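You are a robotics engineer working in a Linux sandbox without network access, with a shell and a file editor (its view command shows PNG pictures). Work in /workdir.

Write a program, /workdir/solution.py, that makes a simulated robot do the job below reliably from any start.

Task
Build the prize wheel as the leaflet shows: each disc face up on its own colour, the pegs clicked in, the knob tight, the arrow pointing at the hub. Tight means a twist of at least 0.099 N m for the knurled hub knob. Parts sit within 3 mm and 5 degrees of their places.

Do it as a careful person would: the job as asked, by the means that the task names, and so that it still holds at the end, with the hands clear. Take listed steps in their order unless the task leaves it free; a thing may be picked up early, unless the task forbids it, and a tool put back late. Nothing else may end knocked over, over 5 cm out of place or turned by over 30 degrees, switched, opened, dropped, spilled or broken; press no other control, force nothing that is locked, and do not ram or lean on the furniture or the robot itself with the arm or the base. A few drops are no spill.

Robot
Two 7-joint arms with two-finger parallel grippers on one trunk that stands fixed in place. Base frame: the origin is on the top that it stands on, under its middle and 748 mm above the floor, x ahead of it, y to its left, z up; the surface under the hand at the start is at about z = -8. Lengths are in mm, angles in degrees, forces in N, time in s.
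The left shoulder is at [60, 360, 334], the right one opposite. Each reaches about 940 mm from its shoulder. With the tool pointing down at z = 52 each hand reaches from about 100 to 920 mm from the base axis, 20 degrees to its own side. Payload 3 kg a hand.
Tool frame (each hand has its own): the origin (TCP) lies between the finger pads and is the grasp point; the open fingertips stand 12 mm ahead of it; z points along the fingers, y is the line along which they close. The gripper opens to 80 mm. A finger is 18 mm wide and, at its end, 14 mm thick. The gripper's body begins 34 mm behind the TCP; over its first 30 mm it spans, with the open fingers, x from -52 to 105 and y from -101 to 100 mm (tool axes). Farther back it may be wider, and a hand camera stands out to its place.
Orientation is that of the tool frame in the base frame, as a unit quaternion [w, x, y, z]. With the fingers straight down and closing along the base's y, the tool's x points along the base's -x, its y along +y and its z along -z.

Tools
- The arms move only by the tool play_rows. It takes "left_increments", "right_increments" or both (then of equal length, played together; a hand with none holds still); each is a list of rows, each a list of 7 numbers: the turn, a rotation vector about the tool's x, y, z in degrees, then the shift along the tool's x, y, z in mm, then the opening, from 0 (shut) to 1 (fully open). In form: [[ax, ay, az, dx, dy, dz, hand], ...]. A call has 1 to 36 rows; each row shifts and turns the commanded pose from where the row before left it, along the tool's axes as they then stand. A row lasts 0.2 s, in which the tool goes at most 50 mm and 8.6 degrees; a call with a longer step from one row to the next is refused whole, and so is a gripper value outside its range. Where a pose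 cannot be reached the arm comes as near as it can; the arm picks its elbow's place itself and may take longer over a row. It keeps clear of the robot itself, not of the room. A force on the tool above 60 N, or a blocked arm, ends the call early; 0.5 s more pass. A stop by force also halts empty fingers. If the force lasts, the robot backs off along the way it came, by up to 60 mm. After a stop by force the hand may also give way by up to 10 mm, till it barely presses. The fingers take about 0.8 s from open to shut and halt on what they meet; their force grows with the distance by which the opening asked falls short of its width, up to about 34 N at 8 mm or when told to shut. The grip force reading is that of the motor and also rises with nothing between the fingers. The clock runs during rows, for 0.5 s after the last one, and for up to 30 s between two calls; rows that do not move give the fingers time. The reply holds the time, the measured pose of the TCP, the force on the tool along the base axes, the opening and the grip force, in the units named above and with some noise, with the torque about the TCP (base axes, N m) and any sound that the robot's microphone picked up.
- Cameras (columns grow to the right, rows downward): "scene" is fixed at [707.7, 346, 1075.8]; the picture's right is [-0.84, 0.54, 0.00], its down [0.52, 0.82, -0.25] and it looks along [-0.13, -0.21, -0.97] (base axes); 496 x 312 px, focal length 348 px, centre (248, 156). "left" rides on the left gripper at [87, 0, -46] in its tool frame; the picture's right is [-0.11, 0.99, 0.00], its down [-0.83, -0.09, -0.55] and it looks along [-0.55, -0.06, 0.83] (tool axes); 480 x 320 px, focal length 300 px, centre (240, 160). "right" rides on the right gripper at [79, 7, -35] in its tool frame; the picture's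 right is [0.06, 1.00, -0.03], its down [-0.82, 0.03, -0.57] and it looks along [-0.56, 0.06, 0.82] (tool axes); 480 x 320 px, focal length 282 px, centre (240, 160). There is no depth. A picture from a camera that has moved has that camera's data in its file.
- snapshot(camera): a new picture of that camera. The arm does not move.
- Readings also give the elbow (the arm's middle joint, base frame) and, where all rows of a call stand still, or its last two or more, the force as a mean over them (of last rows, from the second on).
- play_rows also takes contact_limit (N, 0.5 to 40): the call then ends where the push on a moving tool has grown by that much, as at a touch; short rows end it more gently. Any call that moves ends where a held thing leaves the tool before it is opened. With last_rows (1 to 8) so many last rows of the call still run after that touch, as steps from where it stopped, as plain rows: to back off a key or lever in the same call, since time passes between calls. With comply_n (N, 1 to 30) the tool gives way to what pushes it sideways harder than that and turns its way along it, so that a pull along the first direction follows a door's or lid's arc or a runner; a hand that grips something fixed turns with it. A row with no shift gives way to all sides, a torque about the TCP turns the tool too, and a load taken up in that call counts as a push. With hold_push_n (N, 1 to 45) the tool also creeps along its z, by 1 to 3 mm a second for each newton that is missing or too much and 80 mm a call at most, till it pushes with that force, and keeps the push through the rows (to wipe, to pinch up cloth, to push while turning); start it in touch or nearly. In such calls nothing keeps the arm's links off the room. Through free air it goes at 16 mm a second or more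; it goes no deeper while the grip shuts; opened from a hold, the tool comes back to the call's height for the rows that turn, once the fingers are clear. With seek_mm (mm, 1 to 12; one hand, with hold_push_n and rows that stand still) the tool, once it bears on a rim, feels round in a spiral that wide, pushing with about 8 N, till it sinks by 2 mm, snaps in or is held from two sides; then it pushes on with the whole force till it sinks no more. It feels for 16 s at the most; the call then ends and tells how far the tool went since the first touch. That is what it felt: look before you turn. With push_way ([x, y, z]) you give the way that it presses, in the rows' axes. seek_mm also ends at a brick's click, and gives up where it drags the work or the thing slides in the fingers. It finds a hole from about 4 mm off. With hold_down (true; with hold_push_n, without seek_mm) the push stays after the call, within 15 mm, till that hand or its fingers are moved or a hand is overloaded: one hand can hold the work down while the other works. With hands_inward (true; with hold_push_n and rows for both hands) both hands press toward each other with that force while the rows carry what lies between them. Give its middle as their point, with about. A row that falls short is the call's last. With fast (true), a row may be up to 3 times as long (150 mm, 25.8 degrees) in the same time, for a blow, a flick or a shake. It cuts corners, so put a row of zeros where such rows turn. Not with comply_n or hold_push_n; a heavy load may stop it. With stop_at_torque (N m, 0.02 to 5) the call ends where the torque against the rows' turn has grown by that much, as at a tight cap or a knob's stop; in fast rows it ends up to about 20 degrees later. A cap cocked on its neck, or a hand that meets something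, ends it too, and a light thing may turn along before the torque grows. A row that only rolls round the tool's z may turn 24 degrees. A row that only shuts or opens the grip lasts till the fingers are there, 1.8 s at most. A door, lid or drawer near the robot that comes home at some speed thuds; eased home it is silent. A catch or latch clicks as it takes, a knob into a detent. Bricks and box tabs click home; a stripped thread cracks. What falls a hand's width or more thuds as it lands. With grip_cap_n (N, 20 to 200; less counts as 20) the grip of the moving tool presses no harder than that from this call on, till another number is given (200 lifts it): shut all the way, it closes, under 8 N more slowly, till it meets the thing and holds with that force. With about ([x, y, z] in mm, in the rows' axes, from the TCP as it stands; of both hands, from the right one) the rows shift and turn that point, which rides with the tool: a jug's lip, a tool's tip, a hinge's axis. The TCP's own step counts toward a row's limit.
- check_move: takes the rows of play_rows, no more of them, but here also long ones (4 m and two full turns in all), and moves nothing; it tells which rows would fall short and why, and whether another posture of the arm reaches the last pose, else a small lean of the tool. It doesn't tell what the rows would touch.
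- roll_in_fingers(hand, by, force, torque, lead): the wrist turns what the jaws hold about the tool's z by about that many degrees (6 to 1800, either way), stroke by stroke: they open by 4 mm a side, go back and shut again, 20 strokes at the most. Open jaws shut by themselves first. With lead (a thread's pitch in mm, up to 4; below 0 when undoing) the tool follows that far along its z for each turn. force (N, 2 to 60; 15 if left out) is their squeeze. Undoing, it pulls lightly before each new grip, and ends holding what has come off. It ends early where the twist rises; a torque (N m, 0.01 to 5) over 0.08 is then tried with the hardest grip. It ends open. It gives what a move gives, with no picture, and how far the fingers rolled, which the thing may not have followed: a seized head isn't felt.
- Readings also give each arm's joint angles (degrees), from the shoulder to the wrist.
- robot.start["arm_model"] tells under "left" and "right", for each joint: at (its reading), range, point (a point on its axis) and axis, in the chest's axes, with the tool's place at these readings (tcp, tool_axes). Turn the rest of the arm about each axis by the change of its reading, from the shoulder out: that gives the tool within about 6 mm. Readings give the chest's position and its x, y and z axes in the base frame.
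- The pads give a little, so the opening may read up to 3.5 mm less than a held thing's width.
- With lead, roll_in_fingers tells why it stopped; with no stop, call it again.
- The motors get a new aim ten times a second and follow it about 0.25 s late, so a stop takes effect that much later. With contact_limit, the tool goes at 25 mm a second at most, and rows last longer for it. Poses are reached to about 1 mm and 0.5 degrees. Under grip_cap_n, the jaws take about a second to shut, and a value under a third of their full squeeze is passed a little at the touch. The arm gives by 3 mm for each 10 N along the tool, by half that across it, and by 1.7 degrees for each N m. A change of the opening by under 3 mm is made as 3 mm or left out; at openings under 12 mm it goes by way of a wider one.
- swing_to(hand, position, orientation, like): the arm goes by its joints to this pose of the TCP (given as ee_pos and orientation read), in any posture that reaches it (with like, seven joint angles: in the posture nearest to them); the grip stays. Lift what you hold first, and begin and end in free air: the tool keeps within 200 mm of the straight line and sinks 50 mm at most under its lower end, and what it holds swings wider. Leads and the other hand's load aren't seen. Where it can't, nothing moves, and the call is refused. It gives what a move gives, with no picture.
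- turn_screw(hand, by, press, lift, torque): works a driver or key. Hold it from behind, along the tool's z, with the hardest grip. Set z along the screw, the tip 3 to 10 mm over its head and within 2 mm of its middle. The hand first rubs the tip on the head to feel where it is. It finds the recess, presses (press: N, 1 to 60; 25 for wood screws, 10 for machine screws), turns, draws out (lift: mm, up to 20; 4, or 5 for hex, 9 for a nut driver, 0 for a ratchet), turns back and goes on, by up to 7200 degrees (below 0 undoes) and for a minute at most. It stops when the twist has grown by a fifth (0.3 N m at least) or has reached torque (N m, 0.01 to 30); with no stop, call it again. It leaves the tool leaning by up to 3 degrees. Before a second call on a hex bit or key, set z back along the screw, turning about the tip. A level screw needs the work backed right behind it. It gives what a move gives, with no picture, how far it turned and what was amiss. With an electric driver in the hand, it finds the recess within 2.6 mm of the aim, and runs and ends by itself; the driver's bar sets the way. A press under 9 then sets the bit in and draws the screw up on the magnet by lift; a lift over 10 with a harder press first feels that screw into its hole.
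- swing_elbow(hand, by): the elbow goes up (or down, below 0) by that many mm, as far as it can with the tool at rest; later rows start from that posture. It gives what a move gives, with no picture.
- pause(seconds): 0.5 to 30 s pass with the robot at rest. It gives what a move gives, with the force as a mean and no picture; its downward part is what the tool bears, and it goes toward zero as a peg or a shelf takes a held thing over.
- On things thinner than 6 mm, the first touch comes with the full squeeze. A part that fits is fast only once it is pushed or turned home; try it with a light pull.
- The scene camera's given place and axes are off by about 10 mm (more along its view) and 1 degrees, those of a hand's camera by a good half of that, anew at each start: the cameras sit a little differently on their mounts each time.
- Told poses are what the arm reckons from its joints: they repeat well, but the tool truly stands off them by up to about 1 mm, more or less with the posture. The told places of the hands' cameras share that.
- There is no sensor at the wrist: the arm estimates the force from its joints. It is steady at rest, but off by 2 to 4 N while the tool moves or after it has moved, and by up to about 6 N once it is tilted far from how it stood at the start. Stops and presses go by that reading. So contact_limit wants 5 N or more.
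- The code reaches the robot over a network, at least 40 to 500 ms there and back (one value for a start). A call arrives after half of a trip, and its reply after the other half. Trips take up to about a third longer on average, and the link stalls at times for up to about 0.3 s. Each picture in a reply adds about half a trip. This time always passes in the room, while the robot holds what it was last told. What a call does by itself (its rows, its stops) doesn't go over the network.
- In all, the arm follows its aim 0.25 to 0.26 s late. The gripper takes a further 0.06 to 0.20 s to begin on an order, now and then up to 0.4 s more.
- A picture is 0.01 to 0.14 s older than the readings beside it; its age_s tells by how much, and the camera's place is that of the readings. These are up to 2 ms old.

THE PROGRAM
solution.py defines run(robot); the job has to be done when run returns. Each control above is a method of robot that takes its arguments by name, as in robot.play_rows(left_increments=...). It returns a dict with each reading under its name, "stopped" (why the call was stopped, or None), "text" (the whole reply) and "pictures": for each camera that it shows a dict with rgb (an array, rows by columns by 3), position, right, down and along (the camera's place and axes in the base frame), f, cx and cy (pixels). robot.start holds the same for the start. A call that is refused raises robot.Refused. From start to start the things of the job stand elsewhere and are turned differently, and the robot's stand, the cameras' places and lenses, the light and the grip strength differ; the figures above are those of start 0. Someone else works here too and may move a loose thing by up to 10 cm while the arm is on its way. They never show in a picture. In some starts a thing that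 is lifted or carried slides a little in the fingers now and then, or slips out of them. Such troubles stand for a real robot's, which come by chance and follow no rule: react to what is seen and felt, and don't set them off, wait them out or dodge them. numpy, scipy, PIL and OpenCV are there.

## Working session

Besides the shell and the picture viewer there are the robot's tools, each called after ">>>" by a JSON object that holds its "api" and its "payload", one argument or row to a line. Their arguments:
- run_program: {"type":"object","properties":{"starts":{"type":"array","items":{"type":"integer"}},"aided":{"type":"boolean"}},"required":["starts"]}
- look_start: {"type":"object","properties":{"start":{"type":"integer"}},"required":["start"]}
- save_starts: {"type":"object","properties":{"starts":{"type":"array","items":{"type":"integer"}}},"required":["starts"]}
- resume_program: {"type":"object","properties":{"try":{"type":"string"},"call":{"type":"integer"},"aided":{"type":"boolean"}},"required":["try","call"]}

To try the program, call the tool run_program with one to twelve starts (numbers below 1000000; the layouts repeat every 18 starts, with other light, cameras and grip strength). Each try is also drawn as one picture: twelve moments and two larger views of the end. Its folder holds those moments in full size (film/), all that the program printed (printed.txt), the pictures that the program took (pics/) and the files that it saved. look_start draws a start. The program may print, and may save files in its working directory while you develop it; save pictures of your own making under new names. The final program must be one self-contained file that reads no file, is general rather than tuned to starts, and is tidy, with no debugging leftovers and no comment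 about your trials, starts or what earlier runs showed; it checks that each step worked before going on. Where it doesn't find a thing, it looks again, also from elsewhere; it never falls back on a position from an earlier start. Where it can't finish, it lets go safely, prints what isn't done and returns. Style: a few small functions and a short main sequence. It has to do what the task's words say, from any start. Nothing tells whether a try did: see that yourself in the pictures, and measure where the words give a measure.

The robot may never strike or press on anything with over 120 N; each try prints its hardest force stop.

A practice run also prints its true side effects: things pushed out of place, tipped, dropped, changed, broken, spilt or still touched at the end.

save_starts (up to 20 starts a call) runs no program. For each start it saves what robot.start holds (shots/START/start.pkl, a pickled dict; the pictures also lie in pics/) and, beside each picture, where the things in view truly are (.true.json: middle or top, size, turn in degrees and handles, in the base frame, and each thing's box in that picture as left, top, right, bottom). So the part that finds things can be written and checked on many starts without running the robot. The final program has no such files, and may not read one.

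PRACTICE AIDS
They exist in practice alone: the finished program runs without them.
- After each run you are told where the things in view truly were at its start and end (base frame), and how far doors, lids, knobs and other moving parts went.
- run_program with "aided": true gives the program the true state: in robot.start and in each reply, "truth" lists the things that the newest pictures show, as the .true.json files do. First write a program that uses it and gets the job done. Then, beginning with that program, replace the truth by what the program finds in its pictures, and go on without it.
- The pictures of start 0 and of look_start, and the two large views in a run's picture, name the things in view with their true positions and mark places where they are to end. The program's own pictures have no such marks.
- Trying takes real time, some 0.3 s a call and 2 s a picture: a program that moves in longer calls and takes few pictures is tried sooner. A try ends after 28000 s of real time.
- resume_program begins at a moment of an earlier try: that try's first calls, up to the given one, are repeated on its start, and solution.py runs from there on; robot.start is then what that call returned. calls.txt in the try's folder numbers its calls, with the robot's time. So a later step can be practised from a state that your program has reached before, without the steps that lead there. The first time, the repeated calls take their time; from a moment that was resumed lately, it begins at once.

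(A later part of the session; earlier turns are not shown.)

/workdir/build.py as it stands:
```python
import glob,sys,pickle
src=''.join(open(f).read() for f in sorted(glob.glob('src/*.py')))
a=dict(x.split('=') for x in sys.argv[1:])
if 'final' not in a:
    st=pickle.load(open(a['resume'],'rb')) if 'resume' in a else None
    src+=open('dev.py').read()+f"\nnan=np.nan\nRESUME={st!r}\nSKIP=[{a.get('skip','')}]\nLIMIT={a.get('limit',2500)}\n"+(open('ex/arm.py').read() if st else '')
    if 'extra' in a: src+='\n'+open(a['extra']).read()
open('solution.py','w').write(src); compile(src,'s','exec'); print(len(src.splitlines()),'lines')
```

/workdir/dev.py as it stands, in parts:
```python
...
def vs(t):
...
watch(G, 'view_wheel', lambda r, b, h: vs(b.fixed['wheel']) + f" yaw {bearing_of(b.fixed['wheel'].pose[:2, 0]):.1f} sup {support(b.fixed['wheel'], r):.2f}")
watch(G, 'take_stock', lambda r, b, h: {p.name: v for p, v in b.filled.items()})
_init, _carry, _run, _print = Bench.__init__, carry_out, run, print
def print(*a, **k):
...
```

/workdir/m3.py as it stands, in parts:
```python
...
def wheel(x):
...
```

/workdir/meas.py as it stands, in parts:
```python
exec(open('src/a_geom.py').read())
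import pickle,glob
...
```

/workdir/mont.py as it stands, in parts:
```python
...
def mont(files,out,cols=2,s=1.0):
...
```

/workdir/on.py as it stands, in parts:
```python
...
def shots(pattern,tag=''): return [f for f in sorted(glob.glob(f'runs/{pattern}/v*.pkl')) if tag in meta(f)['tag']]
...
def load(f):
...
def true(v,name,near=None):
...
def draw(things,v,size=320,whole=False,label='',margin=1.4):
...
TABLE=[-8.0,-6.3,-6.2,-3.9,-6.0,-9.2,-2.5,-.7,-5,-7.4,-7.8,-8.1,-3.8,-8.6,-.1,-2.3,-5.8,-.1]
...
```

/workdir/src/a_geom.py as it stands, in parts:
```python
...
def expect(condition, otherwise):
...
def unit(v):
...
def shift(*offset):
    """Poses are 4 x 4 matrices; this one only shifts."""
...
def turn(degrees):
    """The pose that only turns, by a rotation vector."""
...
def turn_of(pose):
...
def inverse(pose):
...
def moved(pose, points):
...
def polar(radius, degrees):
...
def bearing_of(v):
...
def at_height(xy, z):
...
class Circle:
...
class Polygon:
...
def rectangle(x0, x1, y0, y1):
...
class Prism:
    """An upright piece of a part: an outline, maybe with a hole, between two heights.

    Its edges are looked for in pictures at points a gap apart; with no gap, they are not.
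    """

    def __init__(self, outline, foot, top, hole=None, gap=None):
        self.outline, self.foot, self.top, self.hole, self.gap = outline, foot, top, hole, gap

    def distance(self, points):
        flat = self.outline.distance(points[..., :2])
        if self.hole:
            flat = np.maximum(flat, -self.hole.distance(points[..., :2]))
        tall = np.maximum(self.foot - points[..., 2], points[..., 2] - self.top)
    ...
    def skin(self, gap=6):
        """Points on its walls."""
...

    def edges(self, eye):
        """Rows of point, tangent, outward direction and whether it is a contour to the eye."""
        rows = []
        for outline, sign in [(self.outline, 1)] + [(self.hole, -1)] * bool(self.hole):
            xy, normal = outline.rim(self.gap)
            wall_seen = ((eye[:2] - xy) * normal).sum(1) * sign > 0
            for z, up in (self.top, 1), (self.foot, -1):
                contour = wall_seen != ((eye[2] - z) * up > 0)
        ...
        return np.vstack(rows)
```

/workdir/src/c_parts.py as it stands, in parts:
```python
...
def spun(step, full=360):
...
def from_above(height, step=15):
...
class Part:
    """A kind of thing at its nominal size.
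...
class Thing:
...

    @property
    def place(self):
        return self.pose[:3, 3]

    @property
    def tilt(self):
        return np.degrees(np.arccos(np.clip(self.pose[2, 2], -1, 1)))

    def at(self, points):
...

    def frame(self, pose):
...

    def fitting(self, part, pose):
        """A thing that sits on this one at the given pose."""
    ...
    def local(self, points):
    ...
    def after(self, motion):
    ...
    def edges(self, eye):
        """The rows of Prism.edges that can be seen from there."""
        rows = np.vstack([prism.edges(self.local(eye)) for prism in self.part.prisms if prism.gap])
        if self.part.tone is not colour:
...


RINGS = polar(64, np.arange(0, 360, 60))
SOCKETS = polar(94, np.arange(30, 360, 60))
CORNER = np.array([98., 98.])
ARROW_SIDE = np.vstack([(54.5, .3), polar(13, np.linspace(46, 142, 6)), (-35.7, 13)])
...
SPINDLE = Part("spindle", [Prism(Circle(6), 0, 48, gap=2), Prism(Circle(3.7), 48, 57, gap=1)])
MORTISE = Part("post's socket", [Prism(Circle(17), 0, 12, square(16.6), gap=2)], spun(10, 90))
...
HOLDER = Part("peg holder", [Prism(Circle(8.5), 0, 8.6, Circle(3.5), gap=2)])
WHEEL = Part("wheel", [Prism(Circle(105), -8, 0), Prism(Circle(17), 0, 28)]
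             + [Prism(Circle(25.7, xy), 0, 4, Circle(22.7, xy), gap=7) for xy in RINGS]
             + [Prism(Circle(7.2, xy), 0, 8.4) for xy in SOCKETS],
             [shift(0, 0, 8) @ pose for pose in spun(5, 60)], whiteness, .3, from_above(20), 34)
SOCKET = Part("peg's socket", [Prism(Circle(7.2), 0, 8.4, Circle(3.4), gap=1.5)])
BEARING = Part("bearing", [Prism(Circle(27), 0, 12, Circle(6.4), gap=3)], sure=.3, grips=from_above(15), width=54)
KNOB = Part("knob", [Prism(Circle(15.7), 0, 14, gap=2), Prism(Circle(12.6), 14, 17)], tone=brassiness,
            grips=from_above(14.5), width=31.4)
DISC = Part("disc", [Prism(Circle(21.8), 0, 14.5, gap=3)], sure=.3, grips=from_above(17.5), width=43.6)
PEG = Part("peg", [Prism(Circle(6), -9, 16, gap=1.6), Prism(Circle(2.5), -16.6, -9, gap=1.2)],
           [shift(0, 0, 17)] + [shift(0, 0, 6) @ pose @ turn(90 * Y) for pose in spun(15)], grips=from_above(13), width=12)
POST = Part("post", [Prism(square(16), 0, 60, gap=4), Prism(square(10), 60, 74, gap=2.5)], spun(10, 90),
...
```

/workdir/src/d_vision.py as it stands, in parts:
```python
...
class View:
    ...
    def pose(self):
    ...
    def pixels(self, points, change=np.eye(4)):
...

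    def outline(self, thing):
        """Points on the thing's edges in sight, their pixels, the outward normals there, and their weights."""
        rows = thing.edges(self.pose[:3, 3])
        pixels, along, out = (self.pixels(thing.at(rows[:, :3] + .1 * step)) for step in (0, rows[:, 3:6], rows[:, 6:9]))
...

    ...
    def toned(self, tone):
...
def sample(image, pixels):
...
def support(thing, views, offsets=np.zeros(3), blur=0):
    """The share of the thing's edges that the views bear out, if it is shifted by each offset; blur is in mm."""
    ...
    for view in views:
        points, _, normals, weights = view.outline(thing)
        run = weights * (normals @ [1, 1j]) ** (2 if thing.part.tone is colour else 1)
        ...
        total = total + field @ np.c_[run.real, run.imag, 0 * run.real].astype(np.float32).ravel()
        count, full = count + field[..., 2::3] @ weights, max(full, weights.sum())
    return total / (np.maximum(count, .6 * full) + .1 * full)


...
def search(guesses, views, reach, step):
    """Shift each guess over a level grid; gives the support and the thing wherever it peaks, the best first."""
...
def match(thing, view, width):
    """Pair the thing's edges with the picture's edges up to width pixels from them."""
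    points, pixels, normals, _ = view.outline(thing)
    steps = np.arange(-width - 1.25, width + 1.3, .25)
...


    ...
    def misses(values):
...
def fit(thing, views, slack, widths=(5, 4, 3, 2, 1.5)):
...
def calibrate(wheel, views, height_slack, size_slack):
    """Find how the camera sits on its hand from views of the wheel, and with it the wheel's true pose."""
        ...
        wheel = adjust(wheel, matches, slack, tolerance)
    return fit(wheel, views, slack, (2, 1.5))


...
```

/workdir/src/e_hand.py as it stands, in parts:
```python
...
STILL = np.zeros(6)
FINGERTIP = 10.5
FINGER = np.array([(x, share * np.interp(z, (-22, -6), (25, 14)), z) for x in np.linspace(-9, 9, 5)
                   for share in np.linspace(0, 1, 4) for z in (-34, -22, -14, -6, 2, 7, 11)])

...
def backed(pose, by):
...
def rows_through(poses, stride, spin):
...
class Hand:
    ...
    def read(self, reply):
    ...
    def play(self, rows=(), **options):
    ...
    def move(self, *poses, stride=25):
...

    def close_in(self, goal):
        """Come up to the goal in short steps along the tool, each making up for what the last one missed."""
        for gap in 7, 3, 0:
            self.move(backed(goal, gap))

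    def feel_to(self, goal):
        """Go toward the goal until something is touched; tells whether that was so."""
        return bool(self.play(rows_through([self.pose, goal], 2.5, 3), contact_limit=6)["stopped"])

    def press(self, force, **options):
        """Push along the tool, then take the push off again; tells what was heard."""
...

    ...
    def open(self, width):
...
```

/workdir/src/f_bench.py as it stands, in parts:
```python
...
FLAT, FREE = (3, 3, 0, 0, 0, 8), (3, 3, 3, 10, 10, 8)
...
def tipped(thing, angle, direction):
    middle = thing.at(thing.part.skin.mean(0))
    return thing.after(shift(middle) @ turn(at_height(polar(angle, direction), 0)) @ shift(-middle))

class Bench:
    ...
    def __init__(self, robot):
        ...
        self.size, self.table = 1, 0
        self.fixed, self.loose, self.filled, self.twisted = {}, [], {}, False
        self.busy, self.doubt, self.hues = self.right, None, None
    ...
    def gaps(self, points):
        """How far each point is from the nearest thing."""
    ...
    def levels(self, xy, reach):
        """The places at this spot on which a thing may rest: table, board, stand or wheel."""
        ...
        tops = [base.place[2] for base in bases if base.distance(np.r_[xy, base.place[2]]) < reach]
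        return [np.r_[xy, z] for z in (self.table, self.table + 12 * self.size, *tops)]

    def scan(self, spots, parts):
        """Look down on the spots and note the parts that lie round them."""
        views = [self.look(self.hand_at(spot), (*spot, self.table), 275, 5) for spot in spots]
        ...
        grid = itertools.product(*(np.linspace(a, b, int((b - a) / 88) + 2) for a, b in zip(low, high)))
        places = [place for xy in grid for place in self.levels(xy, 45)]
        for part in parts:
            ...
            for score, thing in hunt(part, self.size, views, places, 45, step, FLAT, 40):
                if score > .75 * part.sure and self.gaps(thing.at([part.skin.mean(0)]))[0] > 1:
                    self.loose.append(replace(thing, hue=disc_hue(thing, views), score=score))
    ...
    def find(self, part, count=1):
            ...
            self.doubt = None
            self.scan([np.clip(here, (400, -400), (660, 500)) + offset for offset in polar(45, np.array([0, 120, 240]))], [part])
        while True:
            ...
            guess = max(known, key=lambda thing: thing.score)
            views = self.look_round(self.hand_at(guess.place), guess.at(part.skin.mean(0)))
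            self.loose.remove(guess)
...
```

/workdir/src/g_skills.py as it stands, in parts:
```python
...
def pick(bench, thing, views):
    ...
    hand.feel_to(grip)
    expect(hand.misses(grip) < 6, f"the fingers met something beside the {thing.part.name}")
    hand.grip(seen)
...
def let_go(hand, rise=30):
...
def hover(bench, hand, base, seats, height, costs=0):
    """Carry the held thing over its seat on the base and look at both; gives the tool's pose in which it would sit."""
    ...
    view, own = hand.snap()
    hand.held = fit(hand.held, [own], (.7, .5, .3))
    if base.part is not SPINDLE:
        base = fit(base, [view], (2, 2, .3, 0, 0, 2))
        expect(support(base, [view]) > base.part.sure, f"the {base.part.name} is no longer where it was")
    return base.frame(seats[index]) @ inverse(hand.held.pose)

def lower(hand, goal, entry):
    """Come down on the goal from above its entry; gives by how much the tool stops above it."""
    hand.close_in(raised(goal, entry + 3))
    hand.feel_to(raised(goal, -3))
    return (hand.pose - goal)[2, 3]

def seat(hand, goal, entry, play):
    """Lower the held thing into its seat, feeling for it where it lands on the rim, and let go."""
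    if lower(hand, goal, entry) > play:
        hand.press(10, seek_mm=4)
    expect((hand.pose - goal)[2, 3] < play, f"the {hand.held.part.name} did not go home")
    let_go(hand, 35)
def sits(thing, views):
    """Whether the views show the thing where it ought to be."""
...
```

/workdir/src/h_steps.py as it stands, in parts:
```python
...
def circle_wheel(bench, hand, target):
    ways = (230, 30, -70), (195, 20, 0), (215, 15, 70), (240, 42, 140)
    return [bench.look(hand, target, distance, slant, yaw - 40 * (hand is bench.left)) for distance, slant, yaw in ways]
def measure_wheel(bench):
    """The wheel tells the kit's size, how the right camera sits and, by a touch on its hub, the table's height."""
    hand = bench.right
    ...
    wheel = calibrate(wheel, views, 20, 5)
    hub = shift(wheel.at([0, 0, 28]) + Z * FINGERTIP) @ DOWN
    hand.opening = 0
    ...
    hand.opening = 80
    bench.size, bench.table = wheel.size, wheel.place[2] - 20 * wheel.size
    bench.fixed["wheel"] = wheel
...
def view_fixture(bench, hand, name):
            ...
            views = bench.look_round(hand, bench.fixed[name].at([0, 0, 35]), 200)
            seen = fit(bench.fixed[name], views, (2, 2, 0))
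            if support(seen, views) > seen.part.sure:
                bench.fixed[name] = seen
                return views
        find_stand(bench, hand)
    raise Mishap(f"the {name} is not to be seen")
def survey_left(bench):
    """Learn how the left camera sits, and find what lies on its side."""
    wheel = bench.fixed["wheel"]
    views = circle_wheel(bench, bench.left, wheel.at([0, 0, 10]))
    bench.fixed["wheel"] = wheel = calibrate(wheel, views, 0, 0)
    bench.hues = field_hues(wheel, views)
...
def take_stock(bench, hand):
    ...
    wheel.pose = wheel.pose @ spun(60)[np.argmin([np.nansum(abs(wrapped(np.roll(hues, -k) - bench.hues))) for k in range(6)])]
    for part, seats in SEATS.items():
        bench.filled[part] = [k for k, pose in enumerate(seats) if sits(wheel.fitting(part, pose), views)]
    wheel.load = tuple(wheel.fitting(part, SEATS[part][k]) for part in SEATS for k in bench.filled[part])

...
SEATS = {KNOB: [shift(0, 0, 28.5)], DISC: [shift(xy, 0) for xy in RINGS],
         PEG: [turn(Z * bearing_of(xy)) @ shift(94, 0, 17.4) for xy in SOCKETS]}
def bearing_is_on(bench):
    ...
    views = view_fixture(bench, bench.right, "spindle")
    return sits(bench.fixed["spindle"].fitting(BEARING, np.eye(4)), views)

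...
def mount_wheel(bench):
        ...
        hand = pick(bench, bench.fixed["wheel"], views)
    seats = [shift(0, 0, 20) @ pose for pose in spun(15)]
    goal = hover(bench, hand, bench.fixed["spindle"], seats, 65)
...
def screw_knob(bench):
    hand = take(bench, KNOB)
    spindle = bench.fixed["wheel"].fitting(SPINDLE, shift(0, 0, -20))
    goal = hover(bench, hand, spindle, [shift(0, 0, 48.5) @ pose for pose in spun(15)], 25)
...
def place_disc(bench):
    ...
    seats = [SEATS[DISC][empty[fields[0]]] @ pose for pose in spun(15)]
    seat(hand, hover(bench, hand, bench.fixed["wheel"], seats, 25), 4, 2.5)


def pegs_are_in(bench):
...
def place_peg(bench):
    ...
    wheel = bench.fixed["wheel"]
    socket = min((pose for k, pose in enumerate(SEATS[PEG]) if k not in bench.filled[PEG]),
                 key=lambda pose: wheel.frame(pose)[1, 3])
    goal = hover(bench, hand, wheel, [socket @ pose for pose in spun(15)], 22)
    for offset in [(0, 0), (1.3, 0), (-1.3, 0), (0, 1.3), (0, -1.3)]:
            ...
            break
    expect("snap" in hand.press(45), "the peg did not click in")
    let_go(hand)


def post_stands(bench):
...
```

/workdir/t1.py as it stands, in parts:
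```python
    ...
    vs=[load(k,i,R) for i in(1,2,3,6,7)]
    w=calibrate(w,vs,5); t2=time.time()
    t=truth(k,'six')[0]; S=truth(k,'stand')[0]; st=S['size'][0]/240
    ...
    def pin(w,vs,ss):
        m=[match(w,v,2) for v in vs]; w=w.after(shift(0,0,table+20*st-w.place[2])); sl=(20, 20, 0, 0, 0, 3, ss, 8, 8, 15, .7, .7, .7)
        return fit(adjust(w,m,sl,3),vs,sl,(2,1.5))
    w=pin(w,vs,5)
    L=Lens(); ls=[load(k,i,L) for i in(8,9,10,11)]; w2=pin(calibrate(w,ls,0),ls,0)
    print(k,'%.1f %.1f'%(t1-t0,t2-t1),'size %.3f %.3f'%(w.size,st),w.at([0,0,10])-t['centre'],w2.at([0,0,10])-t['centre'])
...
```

View /workdir/v/a.png

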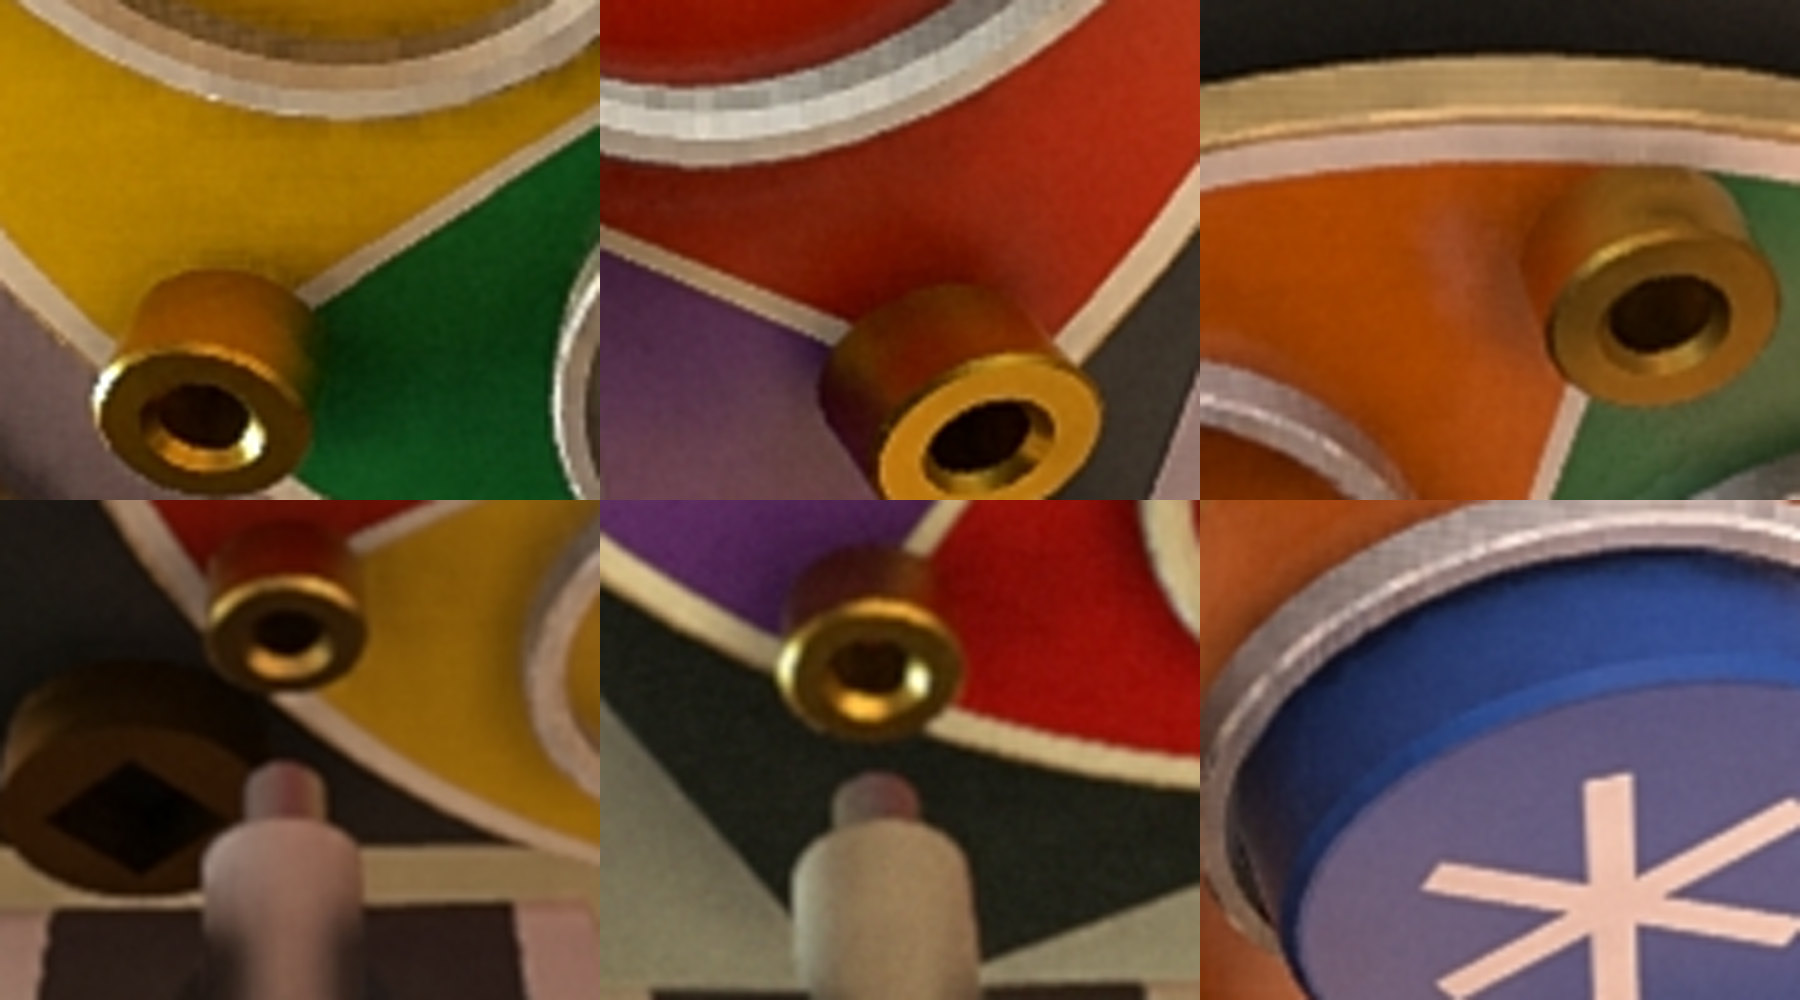

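```bash
cd /workdir; cat > u1.py <<'EOF'
from on import *
from scipy.optimize import least_squares
D=[]
def face(hw,ri,ro):
    sp=[Prism(Polygon(moved(p,at_height(rectangle(20,85,-hw,hw).points,0))[:,:2]),-.01,0,gap=5) for p in [turn(Z*a) for a in range(30,360,60)]]
    return replace(WHEEL,prisms=[Prism(p.outline,p.foot,p.top,p.hole) for p in WHEEL.prisms]+sp+[Prism(Circle(ro),-.01,0,Circle(ri),gap=6)])
F=face(.9,101.5,104.4); A=[]
for k in (0,1,6,7):
    fs=shots(f'013_start{k}','survey_left.circle'); vs=[load(f) for f in fs]; L=vs[0].lens
    hv=[load(f) for f in shots(f'013_start{k}','hover')+shots(f'013_start{k}','take_stock')[:2]]; hv=[v for v in hv if v.hand.side=='left']
    for v in vs+hv: v.lens=L
    w=vs[0].bench.fixed['wheel']; w.pose[2,3]=TABLE[k]+39.3*w.size
    w=calibrate(w,vs,0,0); e0=L.error[:3,3].copy(); s0=w.size
    w=fit(replace(w,part=F),vs,(20,20,0,0,0,3,2,8,8,15,.7,.7,.7),(3,3,2,2,1.5))
    print(k,e0,L.error[:3,3],turn_of(L.error),'%.4f %.4f %.4f'%(s0,w.size,true(vs[0],'stand')[0]['size'][0]/240))
    for v in vs+hv[:3]+hv[-1:]:
        w2=fit(w,[v],(2,2,.01,0,0,2)); w3=fit(w2,[v],(2,2,2,1,1,2))
        _,p,px,n=match(w3,v,3); r=np.linalg.norm(p[:,:2],axis=1); kind=(r>95)*1+(r>103)
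        a=np.round((bearing_of(p.T)-30)/60)*60+30; t=polar(1,a+90); t*=np.sign((t*p[:,:2]).sum(1))[:,None]
        dirs=np.where(kind[:,None]==0,t,unit(p[:,:2]))
        def res(d):
            q=p+at_height(dirs*d[kind][:,None],0)
            return np.r_[((v.pixels(w3.at(q))-px)*n).sum(1)]
        d=least_squares(res,np.zeros(3),loss='cauchy',f_scale=.4)
        print('  ',v.name,v.tag[-12:],'sup %.2f %.2f'%(support(w2,[v]),support(w3,[v])),(w2.place-w.place)[:2],(w3.place-w.place),'tilt %.1f'%w3.tilt,d.x,'%.2f'%np.median(abs(d.fun)))
        if 'hover' in v.tag: D.append(draw([w2,replace(w2,part=WHEEL)]+[w2.fitting(SOCKET,shift(xy,0)) for xy in SOCKETS],v,whole=True,size=420))
mont(D[::2],'v/a.png',3)
EOF
python3 u1.py 2>&1 | tail -40
```

```text
0 [-7.51  3.69  6.54] [-7.51  3.99  7.3 ] [ 0.16  0.13 -0.17] 1.0162 1.0067 1.0167
   013/0:030 e_wheel.look sup 0.64 0.64 [0.11 0.01] [0.14 0.14 0.21] tilt 0.1 [ 0.03 -0.2   0.29] 0.13
   013/0:031 e_wheel.look sup 0.67 0.67 [-0.05  0.01] [-0.03  0.05 -0.02] tilt 0.1 [-0.06 -0.25  0.39] 0.13
   013/0:032 e_wheel.look sup 0.65 0.66 [-0.02 -0.14] [-0.05 -0.16  0.22] tilt 0.1 [-0.04 -0.29  0.36] 0.11
   013/0:033 e_wheel.look sup 0.56 0.57 [-0.06  0.14] [-0.07  0.15 -0.02] tilt 0.2 [ 0.07 -0.05  0.13] 0.15
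   013/0:045 e_disc.hover sup 0.10 0.11 [ 0.21 -0.43] [ 0.34 -0.29 -0.63] tilt 0.5 [-0.12  0.05  0.1 ] 0.25
   013/0:048 e_disc.hover sup 0.13 0.14 [0.75 0.28] [ 1.39  1.02 -0.06] tilt 0.4 [-0.06 -0.12  0.18] 0.25
   013/0:051 e_disc.hover sup 0.12 0.14 [0.62 0.35] [ 1.27  0.88 -0.21] tilt 0.4 [-0.08 -0.13  0.18] 0.23
   013/0:041 w_wheel.look sup 0.58 0.59 [-0.16 -0.01] [-0.25 -0.12  0.4 ] tilt 0.2 [ 0.09 -0.32  0.46] 0.12
1 [-8.82 -2.21 -9.37] [-7.28 -2.48 -9.38] [-0.06 -0.33 -0.69] 1.0013 0.9954 1.0000
   013/1:033 e_wheel.look sup 0.64 0.64 [-0.01 -0.09] [ 0.01 -0.05  0.05] tilt 0.1 [ 0.16 -0.27  0.36] 0.11
   013/1:034 e_wheel.look sup 0.68 0.68 [0.01 0.02] [0.05 0.03 0.04] tilt 0.1 [ 0.05 -0.32  0.39] 0.12
   013/1:035 e_wheel.look sup 0.66 0.66 [-0.16  0.  ] [-0.09 -0.04  0.03] tilt 0.2 [ 0.09 -0.37  0.43] 0.11
   013/1:036 e_wheel.look sup 0.52 0.53 [0.21 0.12] [ 0.23  0.33 -0.31] tilt 0.2 [ 0.17 -0.14  0.16] 0.17
   013/1:048 e_disc.hover sup 0.17 0.18 [-0.03  0.19] [ 0.26  0.05 -0.41] tilt 0.2 [-0.17  0.01  0.08] 0.31
   013/1:051 e_disc.hover sup 0.43 0.43 [ 0.19 -0.17] [ 0.36 -0.07 -0.  ] tilt 0.2 [-0.08  0.04 -0.04] 0.17
   013/1:060 e_disc.hover sup 0.36 0.38 [-0.1  -0.23] [ 0.14  0.21 -0.52] tilt 0.3 [-0.19  0.   -0.01] 0.18
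   013/1:044 w_wheel.look sup 0.59 0.59 [-0.04 -0.12] [ 0.07 -0.09 -0.14] tilt 0.2 [ 0.18 -0.4   0.51] 0.13
6 [ 4.76 -0.21  5.28] [ 5.02 -0.48  5.6 ] [0.35 0.45 0.22] 0.9466 0.9370 0.9458
   013/6:039 e_wheel.look sup 0.59 0.59 [0.12 0.  ] [0.19 0.1  0.29] tilt 0.1 [ 0.35 -0.46  0.53] 0.11
   013/6:040 e_wheel.look sup 0.64 0.64 [-0.06 -0.01] [-0.06  0.02 -0.02] tilt 0.1 [ 0.24 -0.47  0.46] 0.12
   013/6:041 e_wheel.look sup 0.64 0.64 [-0.   -0.07] [ 0.02 -0.03  0.02] tilt 0.1 [ 0.29 -0.5   0.49] 0.10
   013/6:042 e_wheel.look sup 0.52 0.52 [-0.02  0.14] [-0.02  0.2  -0.11] tilt 0.0 [ 0.36 -0.33  0.38] 0.18
   013/6:054 e_disc.hover sup 0.48 0.51 [0.34 0.7 ] [ 0.6   0.76 -0.58] tilt 0.1 [ 0.08 -0.09  0.09] 0.20
   013/6:062 ce_peg.hover sup 0.17 0.20 [-0.2  -1.19] [ 0.25 -0.06 -0.46] tilt 0.3 [-0.06 -0.04  0.13] 0.21
   013/6:065 ce_peg.hover sup 0.15 0.19 [-0.8  -0.97] [ 0.3  -0.11 -0.74] tilt 0.3 [-0.06 -0.07  0.15] 0.23
   013/6:050 w_wheel.look sup 0.55 0.55 [-0.06 -0.36] [-0.09 -0.38  0.19] tilt 0.2 [ 0.47 -0.6   0.62] 0.10
7 [-0.98  1.73 -7.19] [-0.04  0.96 -7.47] [ 0.12 -0.61  0.43] 0.9799 0.9742 0.9750
   013/7:030 e_wheel.look sup 0.64 0.65 [ 0.   -0.12] [-0.03 -0.22 -0.11] tilt 0.2 [-0.02 -0.15  0.33] 0.11
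   013/7:031 e_wheel.look sup 0.68 0.68 [-0.12  0.11] [-0.13  0.06  0.05] tilt 0.1 [-0.11 -0.26  0.3 ] 0.13
   013/7:032 e_wheel.look sup 0.67 0.68 [ 0.08 -0.03] [-0.05 -0.11  0.28] tilt 0.1 [-0.08 -0.32  0.32] 0.13
   013/7:033 e_wheel.look sup 0.54 0.55 [-0.    0.02] [-0.02 -0.01  0.04] tilt 0.1 [ 0.03 -0.09  0.14] 0.12
   013/7:045 e_disc.hover sup 0.43 0.44 [-0.5  -0.14] [-0.41 -0.22 -0.18] tilt 0.1 [-0.24  0.03 -0.03] 0.13
   013/7:040 w_wheel.look sup 0.65 0.65 [-0.2   0.22] [-0.26  0.23  0.25] tilt 0.2 [ 0.03 -0.32  0.37] 0.10
   013/7:041 w_wheel.look sup 0.60 0.61 [-0.04  0.04] [-0.15 -0.1   0.33] tilt 0.1 [-0.   -0.32  0.37] 0.13
   013/7:041 w_wheel.look sup 0.60 0.61 [-0.04  0.04] [-0.15 -0.1   0.33] tilt 0.1 [-0.   -0.32  0.37] 0.13
```

View /workdir/v/a.png

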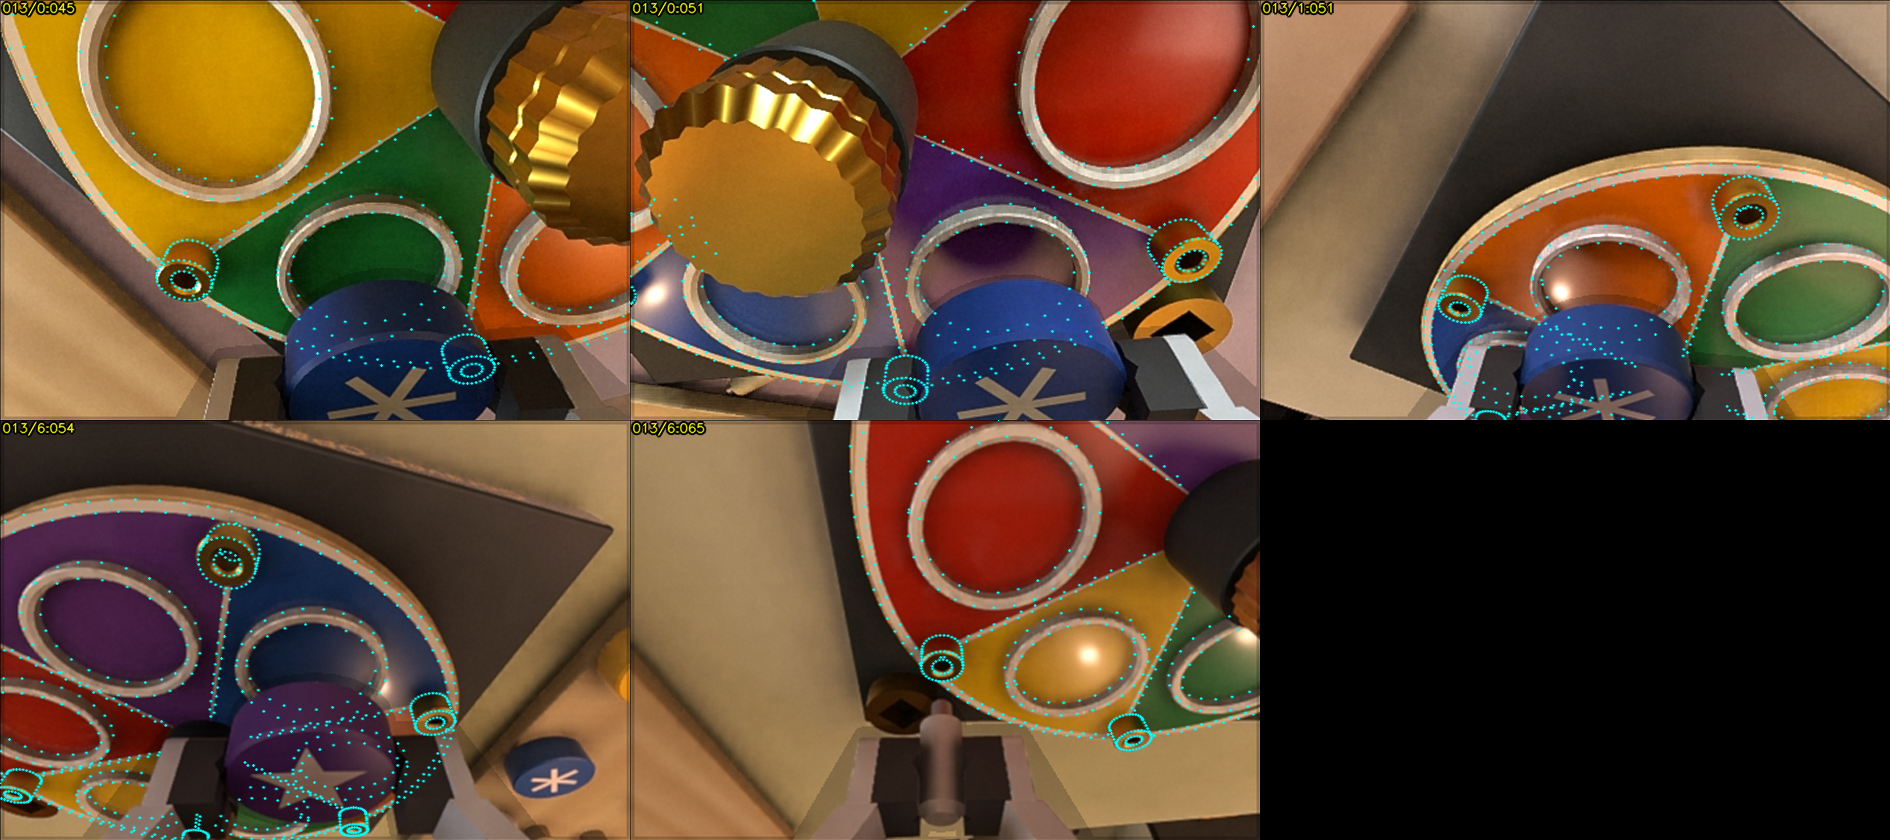

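```bash
cd /workdir; python3 - <<'EOF'
s=open('src/c_parts.py').read()
a=s.index('WHEEL = Part'); b=s.index('SOCKET = Part')
s=s[:a]+'''WHEEL = Part("wheel", [Prism(Circle(105), -8, 0), Prism(Circle(17), 0, 28), Prism(Circle(103.8), -.01, 0, Circle(100.9), gap=6)]
             + [Prism(Circle(25.7, xy), 0, 4, Circle(22.7, xy)) for xy in RINGS]
             + [Prism(Circle(7.2, xy), 0, 8.4) for xy in SOCKETS]
             + [Prism(Polygon(SPOKE @ polar(1, angle + np.array([0, 90]))), -.01, 0, gap=5) for angle in range(30, 360, 60)],
             [shift(0, 0, 8) @ pose for pose in spun(3, 60)], whiteness, .25, from_above(20), 34)
'''+s[b:]
s=s.replace('CORNER = np','SPOKE = rectangle(20, 85, -.8, .8).points\nCORNER = np')
open('src/c_parts.py','w').write(s)
s=open('src/d_vision.py').read()
s=s.replace("max(full, weights.sum())","max(full, min(weights.sum(), 130 * np.median(weights)))")
open('src/d_vision.py','w').write(s)
s=open('t1.py').read()
s=s.replace("calibrate(w,vs,5); t2","calibrate(w,vs,20,5); z0=w.place[2]; t2").replace("calibrate(w,ls,0)","calibrate(w,ls,0,0)").replace("print(k,","print(k,'%.2f %.2f dz %.1f'%(s0,support(w,vs),z0-w.place[2]),").replace("table+20*st","table+20.2*st")
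open('t1.py','w').write(s)
EOF
python3 t1.py 2>&1 | tail -15
```

```text
Traceback (most recent call last):
  File "/workdir/t1.py", line 5, in <module>
    s0,w=hunt(WHEEL,1,[v],places,50,5,(9,9,9,0,0,3))[0]; t1=time.time()
         ~~~~~~~~~~~~~~~~~~~~~~~~~~~~~~~~~~~~~~~~~~~^^^
IndexError: list index out of range
```

```bash
cd /workdir; python3 - <<'EOF'
def sub(f,*pairs):
    s=open(f).read()
    for a,b in zip(pairs[::2],pairs[1::2]):
        assert a in s,(f,a); s=s.replace(a,b)
    open(f,'w').write(s)
open('ed.py','w').write('''def sub(f,*pairs):
    s=open(f).read()
    for a,b in zip(pairs[::2],pairs[1::2]):
        assert a in s,(f,a); s=s.replace(a,b)
    open(f,'w').write(s)
def between(f,a,b,new):
    s=open(f).read(); i=s.index(a); j=s.index(b,i+1) if b else len(s); open(f,'w').write(s[:i]+new+s[j:])
''')
sub('src/a_geom.py','''with no gap, they are not.
''','''with no gap, they are not.
    Rough edges serve to find a thing, but not to measure it.
''','hole=None, gap=None):','hole=None, gap=None, rough=False):','self.hole, self.gap = outline, foot, top, hole, gap','self.hole, self.gap, self.rough = outline, foot, top, hole, gap, rough')
sub('src/c_parts.py','Circle(22.7, xy))','Circle(22.7, xy), gap=8, rough=True)','Prism(Circle(25.7, xy), 0, 4','Prism(Circle(25.7, xy), 1.5, 3.5','def edges(self, eye):','def edges(self, eye, fine):',
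'''rows = np.vstack([prism.edges(self.local(eye)) for prism in self.part.prisms if prism.gap])''','''rows = np.vstack([prism.edges(self.local(eye)) for prism in self.part.prisms if prism.gap and not (fine and prism.rough)])''','spun(3, 60)','spun(4, 60)')
sub('src/d_vision.py','def outline(self, thing):','def outline(self, thing, fine=False):','thing.edges(self.pose[:3, 3])','thing.edges(self.pose[:3, 3], fine)','normals, _ = view.outline(thing)','normals, _ = view.outline(thing, fine=width < 4)','> .4)','> .3)','(2, 1.5))','(3, 2, 2, 1.5))')
EOF
python3 t1.py 2>&1 | tail -15
```

```text
Traceback (most recent call last):
  File "/workdir/t1.py", line 5, in <module>
    s0,w=hunt(WHEEL,1,[v],places,50,5,(9,9,9,0,0,3))[0]; t1=time.time()
         ~~~~~~~~~~~~~~~~~~~~~~~~~~~~~~~~~~~~~~~~~~~^^^
IndexError: list index out of range
```

```bash
cd /workdir; python3 - <<'EOF'
from ed import *
sub('src/c_parts.py','gap=8, rough','gap=7, rough','1.5, 3.5','0, 4','spun(4, 60)','spun(5, 60)',
'''rows = np.vstack([prism.edges(self.local(eye)) for prism in self.part.prisms if prism.gap and not (fine and prism.rough)])''',
'''prisms = [prism for prism in self.part.prisms if prism.rough and not fine]
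        prisms = prisms or [prism for prism in self.part.prisms if prism.gap and not prism.rough]
        rows = np.vstack([prism.edges(self.local(eye)) for prism in prisms])''')
sub('src/d_vision.py','weights = view.outline(thing)','weights = view.outline(thing, fine=not blur)')
EOF
python3 t1.py 2>&1 | tail -15
```

```text
1 0.49 0.68 dz -0.4 2.4 1.5 size 1.003 1.000 [-0.27  0.02  0.23] [-0.49  0.12  0.23]
2 0.40 0.63 dz 0.7 2.4 1.5 size 0.988 0.988 [-0.08  0.1   0.61] [-0.29  0.25  0.61]
3 0.35 0.59 dz 0.2 2.6 1.5 size 0.940 0.942 [ 0.95 -0.29  0.48] [ 0.79 -0.1   0.48]
4 0.47 0.66 dz 0.0 2.6 1.5 size 1.039 1.038 [ 0.16 -0.43 -0.25] [-0.39 -1.2  -0.25]
6 0.44 0.64 dz -0.4 2.6 1.5 size 0.945 0.946 [-0.39  0.04  0.03] [-0.24  0.99  0.03]
7 0.50 0.68 dz 0.2 2.5 1.5 size 0.977 0.975 [ 0.12  0.1  -0.23] [ 0.09  0.15 -0.23]
9 0.47 0.67 dz 0.2 2.5 1.5 size 0.948 0.942 [-0.6   0.05  0.31] [-0.39 -0.09  0.31]
10 0.45 0.66 dz -0.6 2.5 1.5 size 0.945 0.946 [ 0.61 -0.42  0.03] [ 0.4  -0.07  0.03]
11 0.47 0.66 dz 0.6 2.5 1.5 size 1.048 1.046 [-1.11 -0.12  0.58] [-0.52 -0.55  0.58]
12 0.42 0.64 dz 0.1 2.5 1.4 size 0.943 0.942 [-0.09 -0.36  0.52] [0.5  0.72 0.52]
13 0.49 0.68 dz 0.5 2.4 1.3 size 0.975 0.975 [-0.26  0.19  0.51] [-0.32  0.52  0.51]
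14 0.50 0.67 dz -0.7 2.4 1.4 size 0.989 0.988 [ 0.31  0.33 -0.13] [ 0.08  1.07 -0.13]
16 0.53 0.70 dz 0.4 2.5 1.5 size 1.041 1.038 [0.42 0.32 0.52] [1.36 0.53 0.52]
```

```bash
cd /workdir; python3 - <<'EOF'
from ed import *
sub('src/e_hand.py','FINGERTIP = 10.5','FINGERTIP = 12','7, 11)])','7, FINGERTIP)])')
between('src/e_hand.py','    def close_in','    def feel_to','''    def close_in(self, goal):
        """Come up to the goal in short steps along the tool, each making up for most of what the last one missed."""
        self.move(backed(goal, 10.5), backed(goal, 8))
        for gap in 4, 0:
            aim = self.pose @ shift((inverse(self.pose) @ backed(goal, gap))[:3, 3] * [.7, .7, 1])
            self.move(backed(aim, 2.5), aim)

''')
between('src/e_hand.py','    def feel_to','    def press','''    def short_of(self, goal):
        return (inverse(self.pose) @ goal)[2, 3]

    def feel_to(self, goal):
        """Go along the tool as far as the goal, or until something is touched."""
        self.play(rows_through([self.pose, backed(self.pose, -self.short_of(goal))], 2.5, 3), contact_limit=6)

''')
sub('src/c_parts.py','[shift(0, 0, 17)]','[shift(0, 0, 17.3)]')
sub('src/f_bench.py','self.table + 12 * self.size','self.table + 12.2 * self.size',
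'def scan(self, spots, parts):','def scan(self, spots, parts, fallen=False):',
'note the parts that lie round them."""','note the parts round them; only fallen ones may lie on the stand or the wheel."""',
'self.levels(xy, 45)]','self.levels(xy, 45)[:4 if fallen else 2]]',
'self.gaps(thing.at([part.skin.mean(0)]))[0] > 1','self.gaps(thing.middle + np.outer(range(0, 50, 5), Z)).min() > 1',
'[0, 120, 240]))], [part])','[0, 120, 240]))], [part], True)',
'''    middle = thing.at(thing.part.skin.mean(0))
    return thing.after(shift(middle) @ turn(at_height(polar(angle, direction), 0)) @ shift(-middle))''','''    return thing.after(shift(thing.middle) @ turn(at_height(polar(angle, direction), 0)) @ shift(-thing.middle))''',
'guess.at(part.skin.mean(0))','guess.middle','{}, [], {}, False','{}, [], {KNOB: [], DISC: [], PEG: []}, False')
sub('src/c_parts.py','''    @property
    def tilt''','''    @property
    def middle(self):
        return self.at(self.part.skin.mean(0))

    @property
    def tilt''')
open('src/d_vision.py','a').write('''

def emblem(disc, views):
    """By how much the middle of the disc's upper face is whiter than its border, in the view that shows least of it."""
    middle, border = (disc.at(at_height(np.vstack([polar(radius, np.arange(0, 360, 10)) for radius in radii]), 15))
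                      for radii in ((2, 4, 6, 8), (19,)))
    return min(np.percentile(sample(view.toned(whiteness), view.pixels(middle)), 85)
               - np.median(sample(view.toned(whiteness), view.pixels(border))) for view in views)
''')
sub('src/g_skills.py','hand.misses(grip) < 6','hand.short_of(grip) < 3','''    if lower(hand, goal, entry) > play:
        hand.press(10, seek_mm=4)
    expect((hand.pose - goal)[2, 3] < play''','''    lower(hand, goal, entry)
    for reach in 2, 4:
        if hand.short_of(goal) > play:
            hand.press(10, seek_mm=reach)
    expect(hand.short_of(goal) < play''','return (hand.pose - goal)[2, 3]','return hand.short_of(goal)',
'''    hand.held = fit(hand.held, [own], (.7, .5, .3))
    if base.part is not SPINDLE:
''','''    if base.part is not SPINDLE:
        hand.held = fit(hand.held, [own], (1, 1, 0))
''','(2, 2, .3, 0, 0, 2)','(2, 2, 0, 0, 0, 2)','> base.part.sure,','> .6 * base.part.sure,')
between('src/h_steps.py','    hub = shift','    bench.size, bench.table','')
sub('src/h_steps.py','20 * wheel.size','20.2 * wheel.size',''' how the right camera sits and, by a touch on its hub, the table's height.''',''' the table's height and how the right camera sits.''',
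'(230, 30, -70), (195, 20, 0), (215, 15, 70), (240, 42, 140)','(300, 35, -70), (165, 25, -10), (215, 10, 60), (205, 42, 140)',
'''            seen = fit(bench.fixed[name], views, (2, 2, 0))
            if support(seen, views) > seen.part.sure:
                bench.fixed[name] = seen
                return views
''','''            for _, guess in search([bench.fixed[name]], views, 30, 1.5)[:1]:
                seen = fit(guess, views, FLAT if guess.part is MORTISE else FLAT[:2])
                if support(seen, views) > seen.part.sure:
                    bench.fixed[name] = seen
                    return views
''',
'fitting(BEARING, np.eye(4))','fitting(BEARING, shift(0, 0, 1.2))','[shift(0, 0, 20) @ pose','[shift(0, 0, 21.3) @ pose','shift(0, 0, -20)','shift(0, 0, -21.3)','48.5','50','28.5','28.7',
'''    for part, seats in SEATS.items():
        bench.filled[part] = [k for k, pose in enumerate(seats) if sits(wheel.fitting(part, pose), views)]
''','',
'''    wheel = bench.fixed["wheel"]
    wheel.load = wheel.fitting(KNOB''','''    wheel = bench.fixed["wheel"]
    bench.filled[KNOB] = [0]
    wheel.load = wheel.fitting(KNOB''',
'''seats, 25), 4, 2.5)
''','''seats, 25), 4, 2.5)
    bench.filled[DISC].append(empty[fields[0]])
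''',
'''    socket = min((pose for k, pose in enumerate(SEATS[PEG]) if k not in bench.filled[PEG]),
                 key=lambda pose: wheel.frame(pose)[1, 3])
    goal = hover(bench, hand, wheel, [socket @ pose for pose in spun(15)], 22)''','''    socket = min(set(range(6)) - set(bench.filled[PEG]), key=lambda k: wheel.frame(SEATS[PEG][k])[1, 3])
    goal = hover(bench, hand, wheel, [SEATS[PEG][socket] @ pose for pose in spun(15)], 24)''',
'''click in")
    let_go(hand)
''','''click in")
    let_go(hand)
    bench.filled[PEG].append(socket)
''')
EOF
python3 build.py limit=1500; sed -n '/^ 17[0-9] /p;/^ 19[3-9] /p' runs/013_start7/log.txt | grep -v TRAVEL | cut -c1-150 | sed 's/q \[.*//'
```

```text
1355 lines
 170  516.8    r travel.fly 16 [519.7, 213.1, 181.0] F [0.9, 0.5, -0.4] w 26.4 
 171  518.0    r close_in.move 2 [519.5, 232.5, 163.2] F [2.9, -0.3, 0.8] w 26.4 
 172  519.0    r close_in.move 1 [519.9, 235.5, 160.3] F [2.3, -0.4, 1.0] w 26.4 
 173  520.0    r close_in.move 1 [518.6, 237.4, 157.8] F [1.1, 0.9, 0.4] w 26.4 
 174  520.0 PIC 54 right place_peg.hand_over
 175  522.8    r hand_over.feel_to 7 [518.5, 249.1, 146.9] F [1.6, -0.3, 0.2] w 26.4 
 176  524.0    r grip.open 1 [520.2, 249.4, 147.2] F [1.6, -0.7, 0.8] w 10.2 
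 177  525.2    l hand_over.open 1 [519.3, 269.7, 135.7] F [-3.6, -1.2, 0.0] w 26.4 
 178  526.4    r hand_over.move 2 [519.3, 216.2, 178.4] F [2.1, -0.7, 0.0] w 10.4 
 179  527.7    l hand_over.move 2 [518.7, 291.5, 157.1] F [-2.8, -0.8, 0.0] w 26.4 
 193  551.6    r lower.feel_to 6 [496.3, -65.7, 77.2] F [1.1, 2.8, 1.9] w 10.4 
 193  551.6 LOWER 3.7 off [0.4 1.1]
 194  553.8    r place_peg.press 7 [499.8, -64.2, 69.1] F [-4.5, -1.4, 44.2] w 10.4 
 195  554.8    r ease.move 1 [498.0, -64.6, 69.4] F [2.4, 2.0, 15.9] w 10.4 
 196  555.8    r ease.move 1 [497.1, -64.9, 69.8] F [1.4, 3.5, 9.3] w 10.4 
 197  556.9    r ease.move 1 [496.2, -65.2, 70.0] F [1.0, 2.9, 5.3] w 10.4 
 198  559.4    r let_go.open 1 [496.0, -65.4, 70.3] F [0.8, -1.9, -0.7] w 19.2 
 199  560.6    r let_go.move 2 [495.7, -66.8, 98.2] F [0.3, 0.3, -1.1] w 19.2 
 199  560.6 ===== pegs_are_in
```

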